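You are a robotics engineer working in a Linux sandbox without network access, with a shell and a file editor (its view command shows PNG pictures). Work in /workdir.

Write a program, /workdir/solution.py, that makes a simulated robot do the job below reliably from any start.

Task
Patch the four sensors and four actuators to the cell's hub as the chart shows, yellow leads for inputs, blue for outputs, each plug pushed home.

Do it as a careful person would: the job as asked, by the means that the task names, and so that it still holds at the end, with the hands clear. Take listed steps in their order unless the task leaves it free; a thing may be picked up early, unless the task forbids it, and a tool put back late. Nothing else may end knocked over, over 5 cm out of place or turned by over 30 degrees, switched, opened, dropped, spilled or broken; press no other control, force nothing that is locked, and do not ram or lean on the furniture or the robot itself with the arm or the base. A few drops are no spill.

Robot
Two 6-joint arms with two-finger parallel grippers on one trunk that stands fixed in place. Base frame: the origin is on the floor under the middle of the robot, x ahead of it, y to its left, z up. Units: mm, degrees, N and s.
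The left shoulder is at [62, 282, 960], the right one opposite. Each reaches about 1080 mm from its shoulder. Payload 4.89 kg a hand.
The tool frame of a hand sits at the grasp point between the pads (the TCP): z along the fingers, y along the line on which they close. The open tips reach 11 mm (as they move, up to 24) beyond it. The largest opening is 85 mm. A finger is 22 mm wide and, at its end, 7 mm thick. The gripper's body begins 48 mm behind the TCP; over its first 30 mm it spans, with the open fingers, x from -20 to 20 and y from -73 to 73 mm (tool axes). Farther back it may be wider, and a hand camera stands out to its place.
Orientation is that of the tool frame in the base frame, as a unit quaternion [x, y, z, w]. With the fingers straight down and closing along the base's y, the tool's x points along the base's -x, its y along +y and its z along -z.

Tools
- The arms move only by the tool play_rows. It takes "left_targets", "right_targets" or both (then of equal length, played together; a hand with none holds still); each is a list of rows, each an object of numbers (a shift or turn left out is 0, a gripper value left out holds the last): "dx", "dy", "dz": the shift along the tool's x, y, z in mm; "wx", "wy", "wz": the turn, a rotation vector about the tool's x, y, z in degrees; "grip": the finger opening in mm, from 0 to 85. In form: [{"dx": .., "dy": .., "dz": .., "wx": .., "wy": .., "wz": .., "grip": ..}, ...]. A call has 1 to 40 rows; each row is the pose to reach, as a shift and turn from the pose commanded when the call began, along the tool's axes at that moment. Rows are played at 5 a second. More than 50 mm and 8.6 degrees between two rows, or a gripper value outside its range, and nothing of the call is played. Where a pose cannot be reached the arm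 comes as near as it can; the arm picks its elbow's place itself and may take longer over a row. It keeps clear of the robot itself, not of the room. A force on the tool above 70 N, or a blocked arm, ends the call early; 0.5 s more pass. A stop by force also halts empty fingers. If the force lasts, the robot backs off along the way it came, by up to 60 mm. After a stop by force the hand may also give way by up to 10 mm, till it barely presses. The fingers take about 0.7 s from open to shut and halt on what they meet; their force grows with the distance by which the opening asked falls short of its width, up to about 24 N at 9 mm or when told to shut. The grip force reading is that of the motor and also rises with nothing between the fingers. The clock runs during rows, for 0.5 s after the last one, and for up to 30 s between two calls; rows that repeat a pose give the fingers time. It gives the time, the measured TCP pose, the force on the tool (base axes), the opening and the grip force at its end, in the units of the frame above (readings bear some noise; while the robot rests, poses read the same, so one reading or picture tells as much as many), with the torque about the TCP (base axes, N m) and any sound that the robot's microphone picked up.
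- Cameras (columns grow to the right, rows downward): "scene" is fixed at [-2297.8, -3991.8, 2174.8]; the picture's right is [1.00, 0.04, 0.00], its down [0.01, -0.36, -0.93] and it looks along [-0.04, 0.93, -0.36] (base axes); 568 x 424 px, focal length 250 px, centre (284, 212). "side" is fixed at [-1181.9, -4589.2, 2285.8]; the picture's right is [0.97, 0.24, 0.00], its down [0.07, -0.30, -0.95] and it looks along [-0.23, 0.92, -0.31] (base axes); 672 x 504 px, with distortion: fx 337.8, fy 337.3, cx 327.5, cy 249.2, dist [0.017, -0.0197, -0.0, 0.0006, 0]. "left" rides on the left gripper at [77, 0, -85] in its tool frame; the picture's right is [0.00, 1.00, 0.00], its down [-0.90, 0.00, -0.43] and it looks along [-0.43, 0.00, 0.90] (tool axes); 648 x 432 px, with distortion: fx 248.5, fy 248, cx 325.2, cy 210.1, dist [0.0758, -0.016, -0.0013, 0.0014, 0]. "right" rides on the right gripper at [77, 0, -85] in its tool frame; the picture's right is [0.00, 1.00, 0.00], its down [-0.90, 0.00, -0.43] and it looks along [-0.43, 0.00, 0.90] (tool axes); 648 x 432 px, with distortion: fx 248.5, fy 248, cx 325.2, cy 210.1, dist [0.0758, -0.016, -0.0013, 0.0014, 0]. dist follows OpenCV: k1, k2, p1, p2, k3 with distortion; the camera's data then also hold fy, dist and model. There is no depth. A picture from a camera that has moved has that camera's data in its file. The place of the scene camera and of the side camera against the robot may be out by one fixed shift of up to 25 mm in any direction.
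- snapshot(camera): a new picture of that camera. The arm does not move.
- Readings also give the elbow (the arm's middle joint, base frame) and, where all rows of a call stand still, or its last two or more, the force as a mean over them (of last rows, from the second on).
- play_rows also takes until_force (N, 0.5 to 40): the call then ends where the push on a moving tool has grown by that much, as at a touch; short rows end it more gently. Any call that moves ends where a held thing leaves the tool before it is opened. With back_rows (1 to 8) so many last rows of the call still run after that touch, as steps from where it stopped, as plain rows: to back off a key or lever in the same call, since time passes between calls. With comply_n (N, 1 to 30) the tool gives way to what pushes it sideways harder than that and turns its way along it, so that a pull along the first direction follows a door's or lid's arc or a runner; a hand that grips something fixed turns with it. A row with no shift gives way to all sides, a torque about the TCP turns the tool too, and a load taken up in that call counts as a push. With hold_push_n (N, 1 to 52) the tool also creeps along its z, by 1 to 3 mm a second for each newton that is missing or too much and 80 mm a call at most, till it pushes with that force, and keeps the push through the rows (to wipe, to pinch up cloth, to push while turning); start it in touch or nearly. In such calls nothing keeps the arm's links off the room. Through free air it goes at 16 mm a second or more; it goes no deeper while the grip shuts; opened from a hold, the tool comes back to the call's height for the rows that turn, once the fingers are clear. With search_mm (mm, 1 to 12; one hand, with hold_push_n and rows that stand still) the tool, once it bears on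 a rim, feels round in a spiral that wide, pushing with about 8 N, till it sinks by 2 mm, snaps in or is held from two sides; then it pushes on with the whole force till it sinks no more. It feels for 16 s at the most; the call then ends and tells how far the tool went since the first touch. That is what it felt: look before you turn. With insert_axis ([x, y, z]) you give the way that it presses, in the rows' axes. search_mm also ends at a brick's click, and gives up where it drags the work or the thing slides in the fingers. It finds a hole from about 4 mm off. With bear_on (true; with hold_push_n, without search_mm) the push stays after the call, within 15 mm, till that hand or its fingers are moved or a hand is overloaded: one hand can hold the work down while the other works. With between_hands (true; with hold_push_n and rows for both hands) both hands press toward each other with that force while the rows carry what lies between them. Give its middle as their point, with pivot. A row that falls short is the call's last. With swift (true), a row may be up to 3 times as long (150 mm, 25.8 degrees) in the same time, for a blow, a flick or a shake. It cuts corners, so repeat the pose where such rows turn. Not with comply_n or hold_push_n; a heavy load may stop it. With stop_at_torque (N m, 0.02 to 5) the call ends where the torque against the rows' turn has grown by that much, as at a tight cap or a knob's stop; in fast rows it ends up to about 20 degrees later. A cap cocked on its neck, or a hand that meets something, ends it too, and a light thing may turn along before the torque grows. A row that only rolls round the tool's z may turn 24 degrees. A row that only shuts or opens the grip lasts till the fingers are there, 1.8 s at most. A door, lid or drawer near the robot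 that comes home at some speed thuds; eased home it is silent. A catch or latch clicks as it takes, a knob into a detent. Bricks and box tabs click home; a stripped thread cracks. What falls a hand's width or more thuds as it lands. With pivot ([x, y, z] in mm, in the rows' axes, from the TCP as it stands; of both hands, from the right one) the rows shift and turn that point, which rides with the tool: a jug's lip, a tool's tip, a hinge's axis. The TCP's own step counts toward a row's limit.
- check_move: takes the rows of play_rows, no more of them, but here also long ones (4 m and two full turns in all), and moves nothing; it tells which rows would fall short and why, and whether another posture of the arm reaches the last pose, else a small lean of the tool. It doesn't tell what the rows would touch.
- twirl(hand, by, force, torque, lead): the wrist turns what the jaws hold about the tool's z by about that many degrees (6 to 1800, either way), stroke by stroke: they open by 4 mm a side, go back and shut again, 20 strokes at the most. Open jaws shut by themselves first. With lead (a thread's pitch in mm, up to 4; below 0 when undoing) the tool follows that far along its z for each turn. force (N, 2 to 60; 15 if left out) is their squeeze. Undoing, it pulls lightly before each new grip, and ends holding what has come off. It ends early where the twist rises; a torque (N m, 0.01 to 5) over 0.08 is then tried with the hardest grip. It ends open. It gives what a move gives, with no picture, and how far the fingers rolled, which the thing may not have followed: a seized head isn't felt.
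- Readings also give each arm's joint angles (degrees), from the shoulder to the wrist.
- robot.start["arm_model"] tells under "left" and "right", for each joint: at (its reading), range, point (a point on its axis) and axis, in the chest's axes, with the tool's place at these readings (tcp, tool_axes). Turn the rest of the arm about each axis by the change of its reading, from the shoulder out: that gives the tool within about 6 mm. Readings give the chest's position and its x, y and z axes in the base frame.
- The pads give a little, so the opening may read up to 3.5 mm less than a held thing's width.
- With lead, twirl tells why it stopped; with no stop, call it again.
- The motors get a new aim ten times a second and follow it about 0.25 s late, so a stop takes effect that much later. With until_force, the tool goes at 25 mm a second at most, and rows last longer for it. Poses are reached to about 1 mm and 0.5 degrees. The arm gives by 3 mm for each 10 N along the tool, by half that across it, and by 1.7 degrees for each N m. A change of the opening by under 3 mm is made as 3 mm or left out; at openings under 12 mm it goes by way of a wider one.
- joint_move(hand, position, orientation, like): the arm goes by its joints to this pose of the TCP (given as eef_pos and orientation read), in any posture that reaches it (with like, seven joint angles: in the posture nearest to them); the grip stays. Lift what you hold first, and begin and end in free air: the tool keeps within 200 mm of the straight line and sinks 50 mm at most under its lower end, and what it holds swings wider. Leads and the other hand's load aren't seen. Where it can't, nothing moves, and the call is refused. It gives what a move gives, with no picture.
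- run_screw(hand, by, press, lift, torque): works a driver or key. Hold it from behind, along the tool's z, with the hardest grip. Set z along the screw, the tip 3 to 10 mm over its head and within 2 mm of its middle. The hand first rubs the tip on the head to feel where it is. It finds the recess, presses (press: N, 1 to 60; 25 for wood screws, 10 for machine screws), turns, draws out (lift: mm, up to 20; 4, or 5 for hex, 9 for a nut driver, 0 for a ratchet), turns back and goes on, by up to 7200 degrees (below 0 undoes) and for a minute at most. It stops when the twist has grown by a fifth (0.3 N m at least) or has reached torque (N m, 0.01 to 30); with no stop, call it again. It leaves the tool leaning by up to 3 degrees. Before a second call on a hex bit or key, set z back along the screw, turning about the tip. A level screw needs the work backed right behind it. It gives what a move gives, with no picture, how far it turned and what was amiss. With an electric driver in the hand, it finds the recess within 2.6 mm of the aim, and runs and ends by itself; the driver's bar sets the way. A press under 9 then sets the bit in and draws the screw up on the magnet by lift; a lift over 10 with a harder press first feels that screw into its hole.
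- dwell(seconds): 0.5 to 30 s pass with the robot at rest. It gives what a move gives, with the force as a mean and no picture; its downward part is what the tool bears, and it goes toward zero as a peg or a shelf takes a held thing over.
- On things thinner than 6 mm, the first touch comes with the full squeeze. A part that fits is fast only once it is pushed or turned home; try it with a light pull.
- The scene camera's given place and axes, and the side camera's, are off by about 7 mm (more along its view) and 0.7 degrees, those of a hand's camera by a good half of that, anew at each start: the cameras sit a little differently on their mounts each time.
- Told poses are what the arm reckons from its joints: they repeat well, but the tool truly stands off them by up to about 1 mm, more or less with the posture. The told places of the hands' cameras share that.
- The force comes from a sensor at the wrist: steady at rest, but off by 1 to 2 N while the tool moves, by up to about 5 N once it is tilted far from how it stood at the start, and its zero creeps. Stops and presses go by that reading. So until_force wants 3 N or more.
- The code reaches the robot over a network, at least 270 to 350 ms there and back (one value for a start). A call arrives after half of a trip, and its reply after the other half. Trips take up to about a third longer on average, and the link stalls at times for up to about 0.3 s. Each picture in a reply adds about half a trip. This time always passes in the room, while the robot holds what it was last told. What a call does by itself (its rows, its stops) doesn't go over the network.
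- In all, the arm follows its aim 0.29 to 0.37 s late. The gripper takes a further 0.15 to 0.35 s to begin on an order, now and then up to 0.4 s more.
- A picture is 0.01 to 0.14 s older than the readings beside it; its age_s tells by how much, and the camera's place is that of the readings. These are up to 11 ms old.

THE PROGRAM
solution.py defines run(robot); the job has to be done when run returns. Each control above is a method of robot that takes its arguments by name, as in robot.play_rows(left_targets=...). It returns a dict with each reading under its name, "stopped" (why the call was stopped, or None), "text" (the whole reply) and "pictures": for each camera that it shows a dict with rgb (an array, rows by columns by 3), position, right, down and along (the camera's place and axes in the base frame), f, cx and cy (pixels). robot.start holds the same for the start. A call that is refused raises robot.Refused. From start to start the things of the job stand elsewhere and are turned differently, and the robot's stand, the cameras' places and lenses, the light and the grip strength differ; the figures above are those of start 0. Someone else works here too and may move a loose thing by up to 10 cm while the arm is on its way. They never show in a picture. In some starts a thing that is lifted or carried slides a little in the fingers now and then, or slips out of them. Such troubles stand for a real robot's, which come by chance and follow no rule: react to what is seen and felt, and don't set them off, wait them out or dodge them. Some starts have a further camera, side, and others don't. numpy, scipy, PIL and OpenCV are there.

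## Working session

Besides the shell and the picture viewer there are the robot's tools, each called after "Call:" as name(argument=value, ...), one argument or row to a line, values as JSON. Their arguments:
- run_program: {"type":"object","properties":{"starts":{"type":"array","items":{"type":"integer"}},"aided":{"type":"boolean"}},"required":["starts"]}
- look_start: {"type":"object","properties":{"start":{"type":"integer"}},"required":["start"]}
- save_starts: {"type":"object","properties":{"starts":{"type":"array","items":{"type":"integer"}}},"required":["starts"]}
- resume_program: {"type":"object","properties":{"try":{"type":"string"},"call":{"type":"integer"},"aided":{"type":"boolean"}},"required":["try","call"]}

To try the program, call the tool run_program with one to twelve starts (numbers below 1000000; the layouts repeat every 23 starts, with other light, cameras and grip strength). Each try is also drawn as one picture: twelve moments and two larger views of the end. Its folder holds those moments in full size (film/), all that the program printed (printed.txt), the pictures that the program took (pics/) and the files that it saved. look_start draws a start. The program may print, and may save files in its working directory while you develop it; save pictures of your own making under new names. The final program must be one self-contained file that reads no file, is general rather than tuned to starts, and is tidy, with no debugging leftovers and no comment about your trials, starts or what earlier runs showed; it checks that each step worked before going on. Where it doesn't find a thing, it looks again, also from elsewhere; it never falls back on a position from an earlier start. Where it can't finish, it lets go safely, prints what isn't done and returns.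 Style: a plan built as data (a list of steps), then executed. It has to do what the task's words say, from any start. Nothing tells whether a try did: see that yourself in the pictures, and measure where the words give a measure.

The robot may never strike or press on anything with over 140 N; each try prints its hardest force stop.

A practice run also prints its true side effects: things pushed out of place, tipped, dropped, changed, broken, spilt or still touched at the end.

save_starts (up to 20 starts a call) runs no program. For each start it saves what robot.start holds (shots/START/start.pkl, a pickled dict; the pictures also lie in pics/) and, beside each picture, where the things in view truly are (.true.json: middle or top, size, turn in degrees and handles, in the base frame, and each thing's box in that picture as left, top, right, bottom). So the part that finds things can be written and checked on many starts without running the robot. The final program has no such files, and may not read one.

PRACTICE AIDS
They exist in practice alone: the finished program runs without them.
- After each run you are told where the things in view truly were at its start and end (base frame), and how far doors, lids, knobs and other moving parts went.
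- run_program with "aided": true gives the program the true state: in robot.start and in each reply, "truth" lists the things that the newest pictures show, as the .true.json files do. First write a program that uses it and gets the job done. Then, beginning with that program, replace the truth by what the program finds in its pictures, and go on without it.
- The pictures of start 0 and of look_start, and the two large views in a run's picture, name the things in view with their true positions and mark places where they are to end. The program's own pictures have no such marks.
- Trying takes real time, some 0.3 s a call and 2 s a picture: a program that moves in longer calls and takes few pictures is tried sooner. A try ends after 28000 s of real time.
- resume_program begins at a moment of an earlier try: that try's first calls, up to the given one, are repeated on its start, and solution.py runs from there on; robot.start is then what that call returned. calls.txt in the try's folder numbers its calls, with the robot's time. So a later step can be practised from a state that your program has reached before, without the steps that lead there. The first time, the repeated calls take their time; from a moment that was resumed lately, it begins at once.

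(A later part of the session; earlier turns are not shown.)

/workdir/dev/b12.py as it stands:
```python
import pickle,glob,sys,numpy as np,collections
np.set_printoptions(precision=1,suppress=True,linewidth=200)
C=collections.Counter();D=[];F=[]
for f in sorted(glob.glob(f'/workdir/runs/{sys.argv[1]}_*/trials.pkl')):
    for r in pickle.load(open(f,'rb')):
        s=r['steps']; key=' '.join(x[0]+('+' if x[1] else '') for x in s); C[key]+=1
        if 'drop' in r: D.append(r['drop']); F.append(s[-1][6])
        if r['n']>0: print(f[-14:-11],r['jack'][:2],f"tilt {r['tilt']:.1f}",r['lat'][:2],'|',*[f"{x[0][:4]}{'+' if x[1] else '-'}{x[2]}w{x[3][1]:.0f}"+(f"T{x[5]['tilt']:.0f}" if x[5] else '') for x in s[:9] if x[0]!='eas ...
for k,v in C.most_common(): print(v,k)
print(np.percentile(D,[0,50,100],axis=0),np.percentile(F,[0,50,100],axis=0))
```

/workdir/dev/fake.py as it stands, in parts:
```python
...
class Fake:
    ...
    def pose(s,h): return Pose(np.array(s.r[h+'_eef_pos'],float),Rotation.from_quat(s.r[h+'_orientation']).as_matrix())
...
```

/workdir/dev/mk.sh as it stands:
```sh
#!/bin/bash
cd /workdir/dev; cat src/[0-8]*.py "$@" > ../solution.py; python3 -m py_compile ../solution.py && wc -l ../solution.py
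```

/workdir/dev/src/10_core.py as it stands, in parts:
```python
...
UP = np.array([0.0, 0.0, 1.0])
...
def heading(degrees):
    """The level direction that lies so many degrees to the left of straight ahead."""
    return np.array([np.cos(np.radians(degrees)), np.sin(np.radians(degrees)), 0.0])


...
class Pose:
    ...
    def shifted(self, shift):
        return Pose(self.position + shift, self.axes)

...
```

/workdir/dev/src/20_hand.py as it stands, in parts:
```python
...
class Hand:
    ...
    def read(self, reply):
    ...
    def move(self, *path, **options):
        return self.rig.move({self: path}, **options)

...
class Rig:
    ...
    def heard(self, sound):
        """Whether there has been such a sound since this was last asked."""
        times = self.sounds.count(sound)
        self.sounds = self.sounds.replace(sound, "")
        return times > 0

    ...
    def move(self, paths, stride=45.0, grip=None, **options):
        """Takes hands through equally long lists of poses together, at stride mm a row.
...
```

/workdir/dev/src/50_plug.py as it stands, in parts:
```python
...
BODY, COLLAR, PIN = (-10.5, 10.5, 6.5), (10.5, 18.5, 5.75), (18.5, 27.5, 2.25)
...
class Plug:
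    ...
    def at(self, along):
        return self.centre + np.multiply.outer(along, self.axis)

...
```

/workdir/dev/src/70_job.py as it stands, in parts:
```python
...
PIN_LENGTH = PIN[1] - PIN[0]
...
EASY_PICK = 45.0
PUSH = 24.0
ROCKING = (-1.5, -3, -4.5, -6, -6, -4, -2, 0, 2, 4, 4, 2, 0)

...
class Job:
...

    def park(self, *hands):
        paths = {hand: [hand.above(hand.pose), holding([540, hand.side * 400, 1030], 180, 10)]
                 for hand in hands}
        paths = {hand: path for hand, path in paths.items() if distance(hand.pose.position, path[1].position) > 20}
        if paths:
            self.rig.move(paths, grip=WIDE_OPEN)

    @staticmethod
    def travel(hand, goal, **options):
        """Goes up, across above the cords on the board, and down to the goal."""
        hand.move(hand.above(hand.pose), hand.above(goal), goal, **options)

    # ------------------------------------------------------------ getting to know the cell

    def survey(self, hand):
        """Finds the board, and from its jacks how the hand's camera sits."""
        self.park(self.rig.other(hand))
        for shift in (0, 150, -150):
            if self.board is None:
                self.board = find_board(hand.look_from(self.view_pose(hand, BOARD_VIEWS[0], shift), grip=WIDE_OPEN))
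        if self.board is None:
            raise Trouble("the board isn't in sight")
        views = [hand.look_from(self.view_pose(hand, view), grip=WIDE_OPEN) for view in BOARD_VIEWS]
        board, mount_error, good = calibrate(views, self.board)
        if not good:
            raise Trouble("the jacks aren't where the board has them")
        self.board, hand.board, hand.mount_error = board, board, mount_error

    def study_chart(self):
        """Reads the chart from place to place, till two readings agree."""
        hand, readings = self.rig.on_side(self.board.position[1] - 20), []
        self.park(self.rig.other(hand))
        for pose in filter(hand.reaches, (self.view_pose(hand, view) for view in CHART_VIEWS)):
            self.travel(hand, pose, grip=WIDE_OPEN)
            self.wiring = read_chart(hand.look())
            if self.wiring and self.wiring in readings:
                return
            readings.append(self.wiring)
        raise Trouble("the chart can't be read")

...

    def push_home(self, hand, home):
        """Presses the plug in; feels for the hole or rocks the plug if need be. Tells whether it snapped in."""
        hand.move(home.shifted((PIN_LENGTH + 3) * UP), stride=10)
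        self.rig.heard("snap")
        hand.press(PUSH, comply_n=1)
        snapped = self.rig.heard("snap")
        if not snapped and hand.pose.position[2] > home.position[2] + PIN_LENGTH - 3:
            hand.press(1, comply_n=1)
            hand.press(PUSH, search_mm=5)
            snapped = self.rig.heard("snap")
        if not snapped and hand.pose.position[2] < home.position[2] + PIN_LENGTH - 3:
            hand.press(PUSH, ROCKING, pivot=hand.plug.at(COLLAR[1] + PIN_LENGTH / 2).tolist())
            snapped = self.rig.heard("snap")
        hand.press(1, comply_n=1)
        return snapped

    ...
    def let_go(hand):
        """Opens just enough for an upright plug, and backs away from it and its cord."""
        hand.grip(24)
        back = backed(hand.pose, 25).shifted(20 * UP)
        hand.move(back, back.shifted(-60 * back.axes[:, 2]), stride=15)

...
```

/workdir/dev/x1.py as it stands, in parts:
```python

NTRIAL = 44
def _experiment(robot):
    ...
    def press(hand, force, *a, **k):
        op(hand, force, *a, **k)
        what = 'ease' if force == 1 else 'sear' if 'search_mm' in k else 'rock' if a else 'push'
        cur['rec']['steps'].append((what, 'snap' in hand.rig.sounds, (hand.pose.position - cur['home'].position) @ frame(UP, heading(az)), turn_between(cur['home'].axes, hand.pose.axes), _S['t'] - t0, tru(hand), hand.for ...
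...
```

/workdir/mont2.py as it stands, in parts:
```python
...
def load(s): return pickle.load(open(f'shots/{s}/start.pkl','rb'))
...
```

```bash
cd /workdir/dev; python3 - <<'E'
p='src/70_job.py'; s=open(p).read()
a=s.index("    def push_home("); b=s.index("    @staticmethod\n    def let_go(")
new='''    @staticmethod
    def find_hole(hand, home):
        """Sets the pin down gently, at the jack's middle and then round it; tells whether it has sunk in."""
        for aside in PROBES:
            hand.move(home.shifted(aside + (PIN_LENGTH + 3) * UP), stride=10)
            hand.press(8, comply_n=1)
            if hand.pose.position[2] < home.position[2] + PIN_LENGTH - 2.5:
                return True
            hand.move(hand.pose.shifted(9 * UP))
        return False

    def push_home(self, hand, home):
        """Presses the plug in, rocking it if it sticks, and eases off; tells whether it snapped in."""
        self.rig.heard("snap")
        if not self.find_hole(hand, home):
            return False
        hand.press(PUSH, comply_n=1)
        snapped = self.rig.heard("snap")
        if not snapped:
            hand.press(PUSH, ROCKING, pivot=hand.plug.at(COLLAR[1] + PIN_LENGTH / 2).tolist())
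            snapped = self.rig.heard("snap")
        hand.press(1, comply_n=1)
        return snapped

'''
s=s[:a]+new+s[b:]
s=s.replace("PUSH = 24.0\n","PROBES = [np.zeros(3)] + [3 * heading(angle) for angle in range(0, 360, 60)]\nPUSH = 24.0\n")
open(p,'w').write(s)
s=open('x1.py').read()
s=s.replace("'ease' if force == 1 else","'ease' if force == 1 else 'prob' if force == 8 else").replace("NTRIAL = 44","NTRIAL = 40")
open('x1.py','w').write(s)
E
cat >> b12.py <<'E'
Z=[round(x[2][2],1) for f in glob.glob(f'/workdir/runs/{sys.argv[1]}_*/trials.pkl') for r in pickle.load(open(f,'rb')) for x in r['steps'] if x[0]=='prob']
print(np.histogram(Z,np.arange(-2,12)))
E
./mk.sh devlog.py x1.py
```

```text
1555 ../solution.py
```

Call:
run_program(
  starts=[100,102,109],
  aided=true,
)

```text
start 100: the program ran to its end; ended at 1334 s after 705 calls; force stops 0; side effects: none; picture: runs/021_start100/film.png
truly, at the start (base frame, mm): yellow lead middle [856.0, 213.0, 743.0]; yellow plug middle [702.0, 236.0, 746.0], turned -99.0 degrees; yellow plug middle [1011.0, 188.0, 746.0], turned -104.0 degrees; yellow lead middle [793.0, 259.0, 743.0]; yellow plug middle [636.0, 263.0, 746.0], turned -91.0 degrees; yellow plug middle [950.0, 257.0, 746.0], turned -91.0 degrees; yellow lead middle [811.0, 357.0, 745.0]; yellow plug middle [664.0, 409.0, 746.0], turned -107.0 degrees; yellow plug middle [959.0, 305.0, 746.0], turned -110.0 degrees; yellow lead middle [827.0, 385.0, 743.0]; yellow plug middle [675.0, 349.0, 746.0], turned -82.0 degrees; yellow plug middle [977.0, 428.0, 746.0], turned -77.0 degrees; blue lead middle [812.0, -209.0, 743.0]; blue plug middle [655.0, -210.0, 746.0], turned -90.0 degrees; blue plug middle [969.0, -209.0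, 746.0], turned -90.0 degrees; blue lead middle [812.0, -286.0, 744.0]
truly, at the end (base frame, mm): yellow lead middle [853.0, 213.0, 743.0]; yellow plug middle [1009.0, 189.0, 747.0], turned -100.0 degrees; yellow lead middle [879.0, 98.0, 836.0]; yellow plug middle [794.0, 114.0, 791.0], turned 174.0 degrees; yellow plug middle [906.0, 30.0, 791.0], turned 153.0 degrees; yellow lead middle [811.0, 357.0, 745.0]; yellow plug middle [959.0, 305.0, 746.0], turned -110.0 degrees; blue lead middle [812.0, -209.0, 743.0]; blue plug middle [655.0, -210.0, 746.0], turned -90.0 degrees; blue plug middle [969.0, -209.0, 746.0], turned -90.0 degrees; blue lead middle [812.0, -286.0, 744.0]; blue plug middle [660.0, -247.0, 746.0], turned -111.0 degrees; blue plug middle [967.0, -302.0, 746.0], turned -91.0 degrees; blue lead middle [879.0, -254.0, 743.0]; blue plug middle [733.0, -308.0, 746.0], turned -65.0 degrees; blue plug middle [1033.0, -231.0, 746.0], turned -88.0 degrees
truly, parts that move: brown spares box lid flap turns from 90 (shut) to 0 (open) degrees: 0 at the start, 0 to 0 on the way, 0 at the end; brown spares box lid turns from 90 (shut) to 0 (open) degrees: 0 at the start, 0 to 0 on the way, 0 at the end; brown spares box right lid wing turns from 90 (shut) to 0 (open) degrees: 0 at the start, 0 to 0 on the way, 0 at the end; brown spares box left lid wing turns from 90 (shut) to 0 (open) degrees: 0 at the start, 0 to 0 on the way, 0 at the end

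start 102: the program ran to its end; ended at 503 s after 268 calls; force stops 0; side effects: io yellow b is still touched; picture: runs/021_start102/film.png
truly, at the start (base frame, mm): yellow lead middle [874.0, 189.0, 743.0]; yellow plug middle [717.0, 189.0, 746.0], turned -90.0 degrees; yellow plug middle [1030.0, 191.0, 746.0], turned -90.0 degrees; yellow lead middle [784.0, 216.0, 743.0]; yellow plug middle [627.0, 226.0, 746.0], turned -93.0 degrees; yellow plug middle [940.0, 209.0, 746.0], turned -93.0 degrees; yellow lead middle [849.0, 260.0, 743.0]; yellow plug middle [693.0, 275.0, 746.0], turned -95.0 degrees; yellow plug middle [1005.0, 247.0, 746.0], turned -95.0 degrees; yellow lead middle [818.0, 319.0, 743.0]; yellow plug middle [664.0, 348.0, 746.0], turned -100.0 degrees; yellow plug middle [972.0, 293.0, 746.0], turned -100.0 degrees; blue lead middle [812.0, -257.0, 743.0]; blue plug middle [655.0, -246.0, 746.0], turned -94.0 degrees; blue plug middle [968.0, -270.0, 746.0], turned -94.0 degrees; blue lead middle [884.0, -320.0, 744.0]
truly, at the end (base frame, mm): yellow lead middle [873.0, 192.0, 743.0]; yellow plug middle [1030.0, 193.0, 747.0], turned -91.0 degrees; yellow lead middle [884.0, 46.0, 836.0]; yellow plug middle [794.0, 64.0, 791.0], turned 171.0 degrees; yellow plug middle [909.0, -22.0, 804.0], turned 151.0 degrees; yellow lead middle [849.0, 260.0, 743.0]; yellow plug middle [972.0, 293.0, 746.0], turned -100.0 degrees; blue lead middle [812.0, -257.0, 743.0]; blue plug middle [655.0, -246.0, 746.0], turned -94.0 degrees; blue lead middle [884.0, -320.0, 744.0]; blue plug middle [727.0, -322.0, 747.0], turned -90.0 degrees; blue plug middle [1040.0, -319.0, 746.0], turned -90.0 degrees; blue lead middle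 [789.0, -319.0, 743.0]; blue plug middle [633.0, -307.0, 746.0], turned -94.0 degrees; blue lead middle [881.0, -379.0, 743.0]; blue plug middle [726.0, -404.0, 746.0], turned -81.0 degrees
truly, parts that move: brown spares box lid turns from 90 (shut) to 0 (open) degrees: 0 at the start, 0 to 0 on the way, 0 at the end; brown spares box lid flap turns from 90 (shut) to 0 (open) degrees: 0 at the start, 0 to 0 on the way, 0 at the end; brown spares box left lid wing turns from 90 (shut) to 0 (open) degrees: 0 at the start, 0 to 0 on the way, 0 at the end; brown spares box right lid wing turns from 90 (shut) to 0 (open) degrees: 0 at the start, 0 to 0 on the way, 0 at the end
stuck 5

start 109: the program ran to its end; ended at 707 s after 375 calls; force stops 0; side effects: io yellow b is still touched; picture: runs/021_start109/film.png
truly, at the start (base frame, mm): yellow lead middle [823.0, 320.0, 743.0]; yellow plug middle [666.0, 322.0, 746.0], turned -91.0 degrees; yellow plug middle [980.0, 319.0, 746.0], turned -91.0 degrees; yellow lead middle [813.0, 368.0, 743.0]; yellow plug middle [657.0, 380.0, 746.0], turned -94.0 degrees; yellow plug middle [969.0, 359.0, 746.0], turned -94.0 degrees; yellow lead middle [885.0, 435.0, 744.0]; yellow plug middle [739.0, 493.0, 747.0], turned -111.0 degrees; yellow plug middle [1032.0, 381.0, 746.0], turned -110.0 degrees; yellow lead middle [798.0, 458.0, 743.0]; yellow plug middle [643.0, 436.0, 746.0], turned -85.0 degrees; yellow plug middle [952.0, 487.0, 746.0], turned -82.0 degrees; blue lead middle [829.0, -117.0, 743.0]; blue plug middle [672.0, -116.0, 746.0], turned -91.0 degrees; blue plug middle [986.0, -121.0, 746.0], turned -91.0 degrees; blue lead middle [797.0, -160.0, 743.0]
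truly, at the end (base frame, mm): yellow lead middle [881.0, 192.0, 838.0]; yellow plug middle [794.0, 214.0, 791.0], turned 167.0 degrees; yellow plug middle [909.0, 129.0, 801.0], turned 152.0 degrees; yellow lead middle [813.0, 368.0, 743.0]; yellow plug middle [969.0, 359.0, 746.0], turned -94.0 degrees; yellow lead middle [885.0, 435.0, 744.0]; yellow plug middle [1032.0, 381.0, 746.0], turned -110.0 degrees; blue lead middle [829.0, -117.0, 743.0]; blue plug middle [672.0, -116.0, 746.0], turned -91.0 degrees; blue plug middle [986.0, -121.0, 746.0], turned -91.0 degrees; blue lead middle [797.0, -160.0, 743.0]; blue plug middle [641.0, -160.0, 746.0], turned -90.0 degrees; blue lead middle [783.0, -200.0, 743.0]; blue plug middle [626.0, -198.0, 746.0], turned -91.0 degrees; blue lead middle [898.0, -219.0, 743.0]; blue plug middle [741.0, -216.0, 746.0], turned -92.0 degrees
truly, parts that move: brown spares box lid turns from 90 (shut) to 0 (open) degrees: 0 at the start, 0 to 0 on the way, 0 at the end; brown spares box lid flap turns from 90 (shut) to 0 (open) degrees: 0 at the start, 0 to 0 on the way, 0 at the end; brown spares box right lid wing turns from 90 (shut) to 0 (open) degrees: 0 at the start, 0 to 0 on the way, 0 at the end; brown spares box left lid wing turns from 90 (shut) to 0 (open) degrees: 0 at the start, 0 to 0 on the way, 0 at the end
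stuck 14
```

```bash
cd /workdir/dev; python3 b12.py 021 | cut -c1-260
```

```text
100 IN tilt -4.9 [ 1.3 -1.1] | prob-[-0.3 -0.6  6.6]w-1T6 prob-[-1.2 -0.2  7.3]w-1T8 prob-[-0.4 -3.4  9.9]w-1T7 prob-[ 2.3 -3.7 10. ]w-1T7 prob-[ 5.1 -2.   9.9]w-1T7 prob-[3.7 2.2 9.9]w-1T8 prob-[-1.1  0.3  7.1]w-1T7 prob-[ 0.3 -0.6  6.7]w-1T5 prob-[-0.3 -0.3 
100 IN tilt -5.0 [2.7 1.9] | prob-[ 3.6  1.9 10.3]w-1T9 prob-[-0.8  0.2  8. ]w-1T8 prob-[0.7 0.2 6.7]w-2T6 prob-[ 3.8 -0.8 10.6]w-0T7 prob-[ 5.9  1.8 10.3]w-1T6 prob-[ 5.5  4.8 10.2]w-1T6 prob-[ 1.5  3.7 10.3]w-1T7 prob-[ 3.7  2.  10.5]w-1T7 prob-[-0.5  0.3  7
102 IN tilt -5.1 [-3.8 -0.5] | prob-[-4.  -0.8  9.7]w-1T8 prob-[-6.  -0.3  9.9]w-1T8 prob-[-5.4 -2.9  9.7]w-0T9 prob-[-3.8 -3.6  9.9]w-0T9 prob-[-1.5  0.3  7.3]w-0T9 prob-[-1.4  0.7  7.2]w-1T9 prob-[-5.6  2.8  9.9]w-0T10 prob-[-3.4  0.4  7.7]w-0T12 prob-[-6.9 
109 IN tilt -2.6 [-1.8 -0.9] | prob-[-1.7 -0.6  7.5]w-0T8 prob-[-3.8  0.3 10. ]w-1T8 prob-[-3.1 -1.4  7.7]w-1T11 prob-[-0.6 -3.6 10. ]w-0T12 prob-[ 2.1 -0.6  9.8]w-1T11 prob-[-0.6  1.1  9.5]w-1T12 prob-[-2.9  1.1  7.2]w-1T11 prob-[-2.7 -0.4  7. ]w-1T10 prob-[-
47 prob push+ ease
3 prob prob push+ ease
2 prob prob prob push+ ease
2 prob push rock+ ease
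2 prob prob prob prob prob prob prob prob prob prob prob prob prob prob prob prob prob prob prob prob prob prob prob prob prob prob prob prob prob prob prob prob prob prob prob
1 prob prob prob prob prob push+ ease
1 prob prob prob prob push+ ease
1 prob prob prob prob prob prob prob push+ ease
1 prob prob prob prob prob prob prob prob prob prob prob prob prob prob prob push+ ease
1 prob prob prob prob prob prob prob prob prob prob prob push+ ease
[[-1.  -0.5 -2. ]
 [-0.1  0.  -0.8]
 [ 0.4  1.2  0.1]] [[-1.3 -2.4 -0.7]
 [ 0.7 -0.1  1.6]
 [ 5.2  2.4  2.5]]
(array([ 0,  0,  0,  0,  0,  3, 24, 27, 15, 29,  9, 32, 34]), array([-2, -1,  0,  1,  2,  3,  4,  5,  6,  7,  8,  9, 10, 11]))
```

```bash
cd /workdir/dev; wc -l src/*.py; cat mk.sh; cat src/10_core.py src/20_hand.py
```

```text
  106 src/10_core.py
  201 src/20_hand.py
   77 src/30_view.py
  103 src/40_board.py
  107 src/45_chart.py
  205 src/50_plug.py
  113 src/60_grasp.py
  467 src/70_job.py
   57 src/80_plan.py
 1436 total
#!/bin/bash
cd /workdir/dev; cat src/[0-8]*.py "$@" > ../solution.py; python3 -m py_compile ../solution.py && wc -l ../solution.py
from dataclasses import dataclass, field
from itertools import combinations, permutations, product

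import cv2
import numpy as np
from scipy.ndimage import gaussian_filter1d
from scipy.optimize import least_squares
from scipy.spatial.distance import cdist
from scipy.spatial.transform import Rotation

UP = np.array([0.0, 0.0, 1.0])
AHEAD = np.array([1.0, 0.0, 0.0])
LEFT = np.array([0.0, 1.0, 0.0])


class Trouble(Exception):
    """A step didn't work."""


# ---------------------------------------------------------------- geometry

def unit(vector):
    vector = np.asarray(vector, float)
    return vector / np.linalg.norm(vector, axis=-1, keepdims=True)


def distance(a, b):
    return float(np.linalg.norm(np.subtract(a, b)))


def heading(degrees):
    """The level direction that lies so many degrees to the left of straight ahead."""
    return np.array([np.cos(np.radians(degrees)), np.sin(np.radians(degrees)), 0.0])


def turn(rotation_vector):
    return Rotation.from_rotvec(rotation_vector, degrees=True).as_matrix()


def turn_between(start, end):
    """The rotation vector, in the axes of start, that takes start to end."""
    return Rotation.from_matrix(start.T @ end).as_rotvec(degrees=True)


def angle_between(a, b):
    return float(np.degrees(np.arccos(np.clip(unit(a) @ unit(b), -1, 1))))


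def frame(z, x):
    """Axes with this z, and an x as near to the given one as can be."""
    z = unit(z)
    x = unit(x - (x @ z) * z)
    return np.column_stack([x, np.cross(z, x), z])


def frame_about(axis):
    return frame(axis, np.eye(3)[np.argmin(np.abs(axis))])


def grid(*ranges):
    return np.stack(np.meshgrid(*ranges, indexing="ij"), -1).astype(float)


@dataclass
class Pose:
    position: np.ndarray
    axes: np.ndarray

    @staticmethod
    def placing(local, point, axes):
        """The pose with these axes that puts its own point `local` at `point`."""
        return Pose(np.asarray(point, float) - axes @ local, axes)

    def world(self, local):
        return np.asarray(local) @ self.axes.T + self.position

    def local(self, points):
        return (np.asarray(points) - self.position) @ self.axes

    def shifted(self, shift):
        return Pose(self.position + shift, self.axes)

    def at_height(self, height):
        return self.shifted((height - self.position[2]) * UP)

    def at_least(self, height):
        return self.at_height(max(height, self.position[2]))

    def is_near(self, other, degrees=5):
        return (distance(self.position, other.position) < 15
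                and np.linalg.norm(turn_between(self.axes, other.axes)) < degrees)

    @property
    def roll(self):
        """How far the y axis is turned about the vertical, from the base's y."""
        return float(np.degrees(np.arctan2(-self.axes[0, 1], self.axes[1, 1])))

    def turn_to(self, other):
        """The turn about the vertical, never by way of the back, and the tilt that is left besides."""
        roll = other.roll - self.roll
        return roll, turn_between(turn(roll * UP) @ self.axes, other.axes)

    def toward(self, other, share):
        roll, tilt = self.turn_to(other)
        return Pose(self.position + share * (other.position - self.position),
                    turn(share * roll * UP) @ self.axes @ turn(share * tilt))

# ---------------------------------------------------------------- the robot

CAMERA_MOUNT = Pose(np.array([77.0, 0.0, -85.0]), frame(np.array([-0.4305, 0.0, 0.9026]), LEFT))
WIDE_OPEN = 85.0
TRAVEL_HEIGHT = 985.0
LOWEST_WRIST = 925.0


def fingertip_reach(opening):
    return 24.0 - 13.0 * (opening / WIDE_OPEN) ** 2


def slab(half_x, outline):
    """Corners of a prism: an outline of (y, z) points, extended by half_x either way."""
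    return np.array([(x, y, z) for x in (-half_x, half_x) for y, z in outline], float)


def finger_parts(opening):
    """The palm and the fingers as convex parts, in the tool frame."""
    inner, tip = opening / 2, fingertip_reach(opening)
    knuckle = -70 - 20 * (opening / WIDE_OPEN) ** 2
    finger = [slab(11, [(inner, tip), (inner + 6, tip), (inner + 12, tip - 7), (inner + 12, tip - 38),
                        (inner, tip - 38)]),
              slab(16, [(inner, tip - 38), (inner + 26, tip - 42), (65 + opening / 10, knuckle),
                        (40, -95), (5, -85), (inner / 2, -55)])]
    palm = slab(10, [(-24, -48), (24, -48), (40, -80), (38, -100), (-38, -100), (-40, -80)])
    return finger + [part * [1, -1, 1] for part in finger] + [palm]


class Arm:
    """Where an arm can go, from the model of its joints."""
    JOINTS = [0, 1, 3, 4, 5, 6]

    def __init__(self, start, name):
        model = start["arm_model"][name]
        chest = Pose(np.array(start["chest position"]), np.array(start["chest axes"]).T)
        self.rest = np.array(model["at"])[self.JOINTS]
        self.limits = np.array(model["range"])[self.JOINTS] + [4, -4]
        self.limits[2, 0] += 10
        self.points = chest.world(np.array(model["point"])[self.JOINTS])
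        self.axes = unit(np.array(model["axis"])[self.JOINTS] @ chest.axes.T)
        tool_axes = Rotation.from_matrix(chest.axes @ np.array(model["tool_axes"]).T).as_matrix()
        self.tool = Pose(chest.world(model["tcp"]), tool_axes)

    def forward(self, angles):
        """The tool's pose, and each joint's point and axis."""
        link, points, axes = Pose(np.zeros(3), np.eye(3)), [], []
        for point, axis, spin in zip(self.points, self.axes, turn(self.axes * (angles - self.rest)[:, None])):
            points.append(link.world(point))
            axes.append(link.axes @ axis)
            link = Pose(link.world(point - spin @ point), link.axes @ spin)
        return Pose(link.world(self.tool.position), link.axes @ self.tool.axes), np.array(points), np.array(axes)

    def solve(self, goal, angles):
        """Joint angles near the given ones that reach the goal, or None."""
        for _ in range(25):
            tool, points, axes = self.forward(angles)
            error = np.r_[(goal.position - tool.position) / 300,
                          Rotation.from_matrix(goal.axes @ tool.axes.T).as_rotvec()]
            if error @ error < 1e-5:
                return angles
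            jacobian = np.vstack([np.cross(axes, tool.position - points).T / 300, axes.T])
            step = np.degrees(np.linalg.solve(jacobian.T @ jacobian + 1e-4 * np.eye(6), jacobian.T @ error))
            angles = np.clip(angles + step / max(1, np.abs(step).max() / 25), *self.limits.T)
        return None


class Hand:
    """One gripper with its camera, its latest readings and what it holds."""

    def __init__(self, rig, name):
        self.rig, self.name = rig, name
        self.side = 1 if name == "left" else -1
        self.arm = Arm(rig.robot.start, name)
        self.mount_error = np.zeros(6)
        self.board = None
        self.plug = None
        self.ready = False
        self.slid = 0.0

    def read(self, reply):
        self.pose = Pose(np.array(reply[self.name + "_eef_pos"], float),
                         Rotation.from_quat(reply[self.name + "_orientation"]).as_matrix())
        self.force = np.array(reply[self.name + "_contact_force"], float)
        self.opening = reply[self.name + "_grip_width"]
        if self.opening < 2:
            self.plug = None
        self.ready = self.ready and self.plug is not None and self.pinches(2 * PLUG_RADIUS)

    def pinches(self, width):
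        return abs(self.opening - width) < 1.2

    def holds_flat(self):
        """Whether the lead lies across the fingertips, as it was taken from the bench."""
        return self.plug.axis[2] < 0.4

    def stub(self):
        """How much of the lead's length sticks out beyond the fingers."""
        return float(np.linalg.norm(self.plug.centre[:2]))

    def reaches(self, pose):
        """Whether the arm gets there in its usual posture, with its wrist clear of the things on the bench."""
        guess = np.array([10.0, 45.0, 70.0, 120.0, 90.0, np.clip(self.side * pose.roll, -160, 160)])
        angles = self.arm.solve(pose, guess) if abs(pose.roll) < 168 else None
        return angles is not None and self.arm.forward(angles)[1][2:5, 2].min() > LOWEST_WRIST

    def above(self, pose, height=TRAVEL_HEIGHT):
        """The pose raised to the height, and drawn toward the shoulder till the arm has some reach to spare."""
        high = pose.at_least(height)
        inward = unit((self.arm.points[0] - high.position) * [1, 1, 0])
        steps = (step for step in range(0, 330, 15) if self.reaches(high.shifted((step - 15) * inward)))
        return high.shifted(next(steps, 0) * inward)

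    def rows(self, path, counts, grip):
        rows, here = [], self.pose
        for goal, count in zip(path, counts):
            for share in np.arange(1, count + 1) / count:
                pose = here.toward(goal, share)
                values = np.r_[self.pose.local(pose.position), turn_between(self.pose.axes, pose.axes)]
                rows.append(dict(zip(("dx", "dy", "dz", "wx", "wy", "wz"), values.round(3).tolist())))
            here = goal
        return rows if grip is None else [dict(row, grip=float(grip)) for row in rows]

    def move(self, *path, **options):
        return self.rig.move({self: path}, **options)

    def press(self, force, rocking=(0,) * 12, **options):
        """Pushes straight down with this force, while turning about the tool's y by the given angles."""
        self.rig.play({self: [{"wy": float(angle)} for angle in rocking]},
                      hold_push_n=force, insert_axis=(-UP @ self.pose.axes).tolist(), **options)

    def grip(self, opening):
        self.plug, self.ready = None, False
        self.rig.play({self: [{"grip": float(opening)}] * 3})

    def look(self):
        picture = self.rig.robot.snapshot(camera=self.name)["pictures"][self.name]
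        return View(picture, self.mount_error, self.opening)

    def look_from(self, pose, **options):
        self.move(pose, **options)
        return self.look()


class Rig:
    """Both hands, moved along paths of tool poses."""
    MOST_ROWS = 40

    def __init__(self, robot):
        self.robot = robot
        self.left, self.right = self.hands = Hand(self, "left"), Hand(self, "right")
        self.sounds = ""
        self.note(robot.start)

    def other(self, hand):
        return self.right if hand is self.left else self.left

    def on_side(self, side):
        return self.left if side > 0 else self.right

    def note(self, reply):
        for hand in self.hands:
            hand.read(reply)
        self.sounds += reply.get("heard") or ""
        return reply

    def heard(self, sound):
        """Whether there has been such a sound since this was last asked."""
        times = self.sounds.count(sound)
        self.sounds = self.sounds.replace(sound, "")
        return times > 0

    def wait(self, seconds):
        self.note(self.robot.dwell(seconds=seconds))

    def play(self, rows, **options):
        try:
            reply = self.robot.play_rows(**{hand.name + "_targets": own for hand, own in rows.items()}, **options)
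        except self.robot.Refused as refusal:
            raise Trouble(f"a move was refused: {refusal}") from None
        return self.note(reply)

    def move(self, paths, stride=45.0, grip=None, **options):
        """Takes hands through equally long lists of poses together, at stride mm a row.

        Returns whether they got there; that they didn't is trouble unless a touch was to end the move."""
        legs = [[max(distance(a.position, b.position) / stride, np.hypot(*map(np.linalg.norm, a.turn_to(b))) / 7.0, 1)
                 for a, b in zip([hand.pose, *path], path)] for hand, path in paths.items()]
        counts = np.ceil(np.max(legs, axis=0)).astype(int)
        if counts.sum() > self.MOST_ROWS:
            if len(counts) == 1:
                paths = {hand: [hand.pose.toward(path[0], 0.5), path[0]] for hand, path in paths.items()}
            return all(self.move({hand: path[part] for hand, path in paths.items()}, stride, grip, **options)
                       for part in (np.s_[:1], np.s_[1:]))
        reply = self.play({hand: hand.rows(path, counts, grip) for hand, path in paths.items()}, **options)
        if reply["stopped"] and "until_force" not in options:
            raise Trouble(f"a move was stopped: {reply['stopped']}")
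        if not reply["stopped"] and not all(hand.pose.is_near(path[-1]) for hand, path in paths.items()):
            raise Trouble("a move fell short")
        return not reply["stopped"]
```

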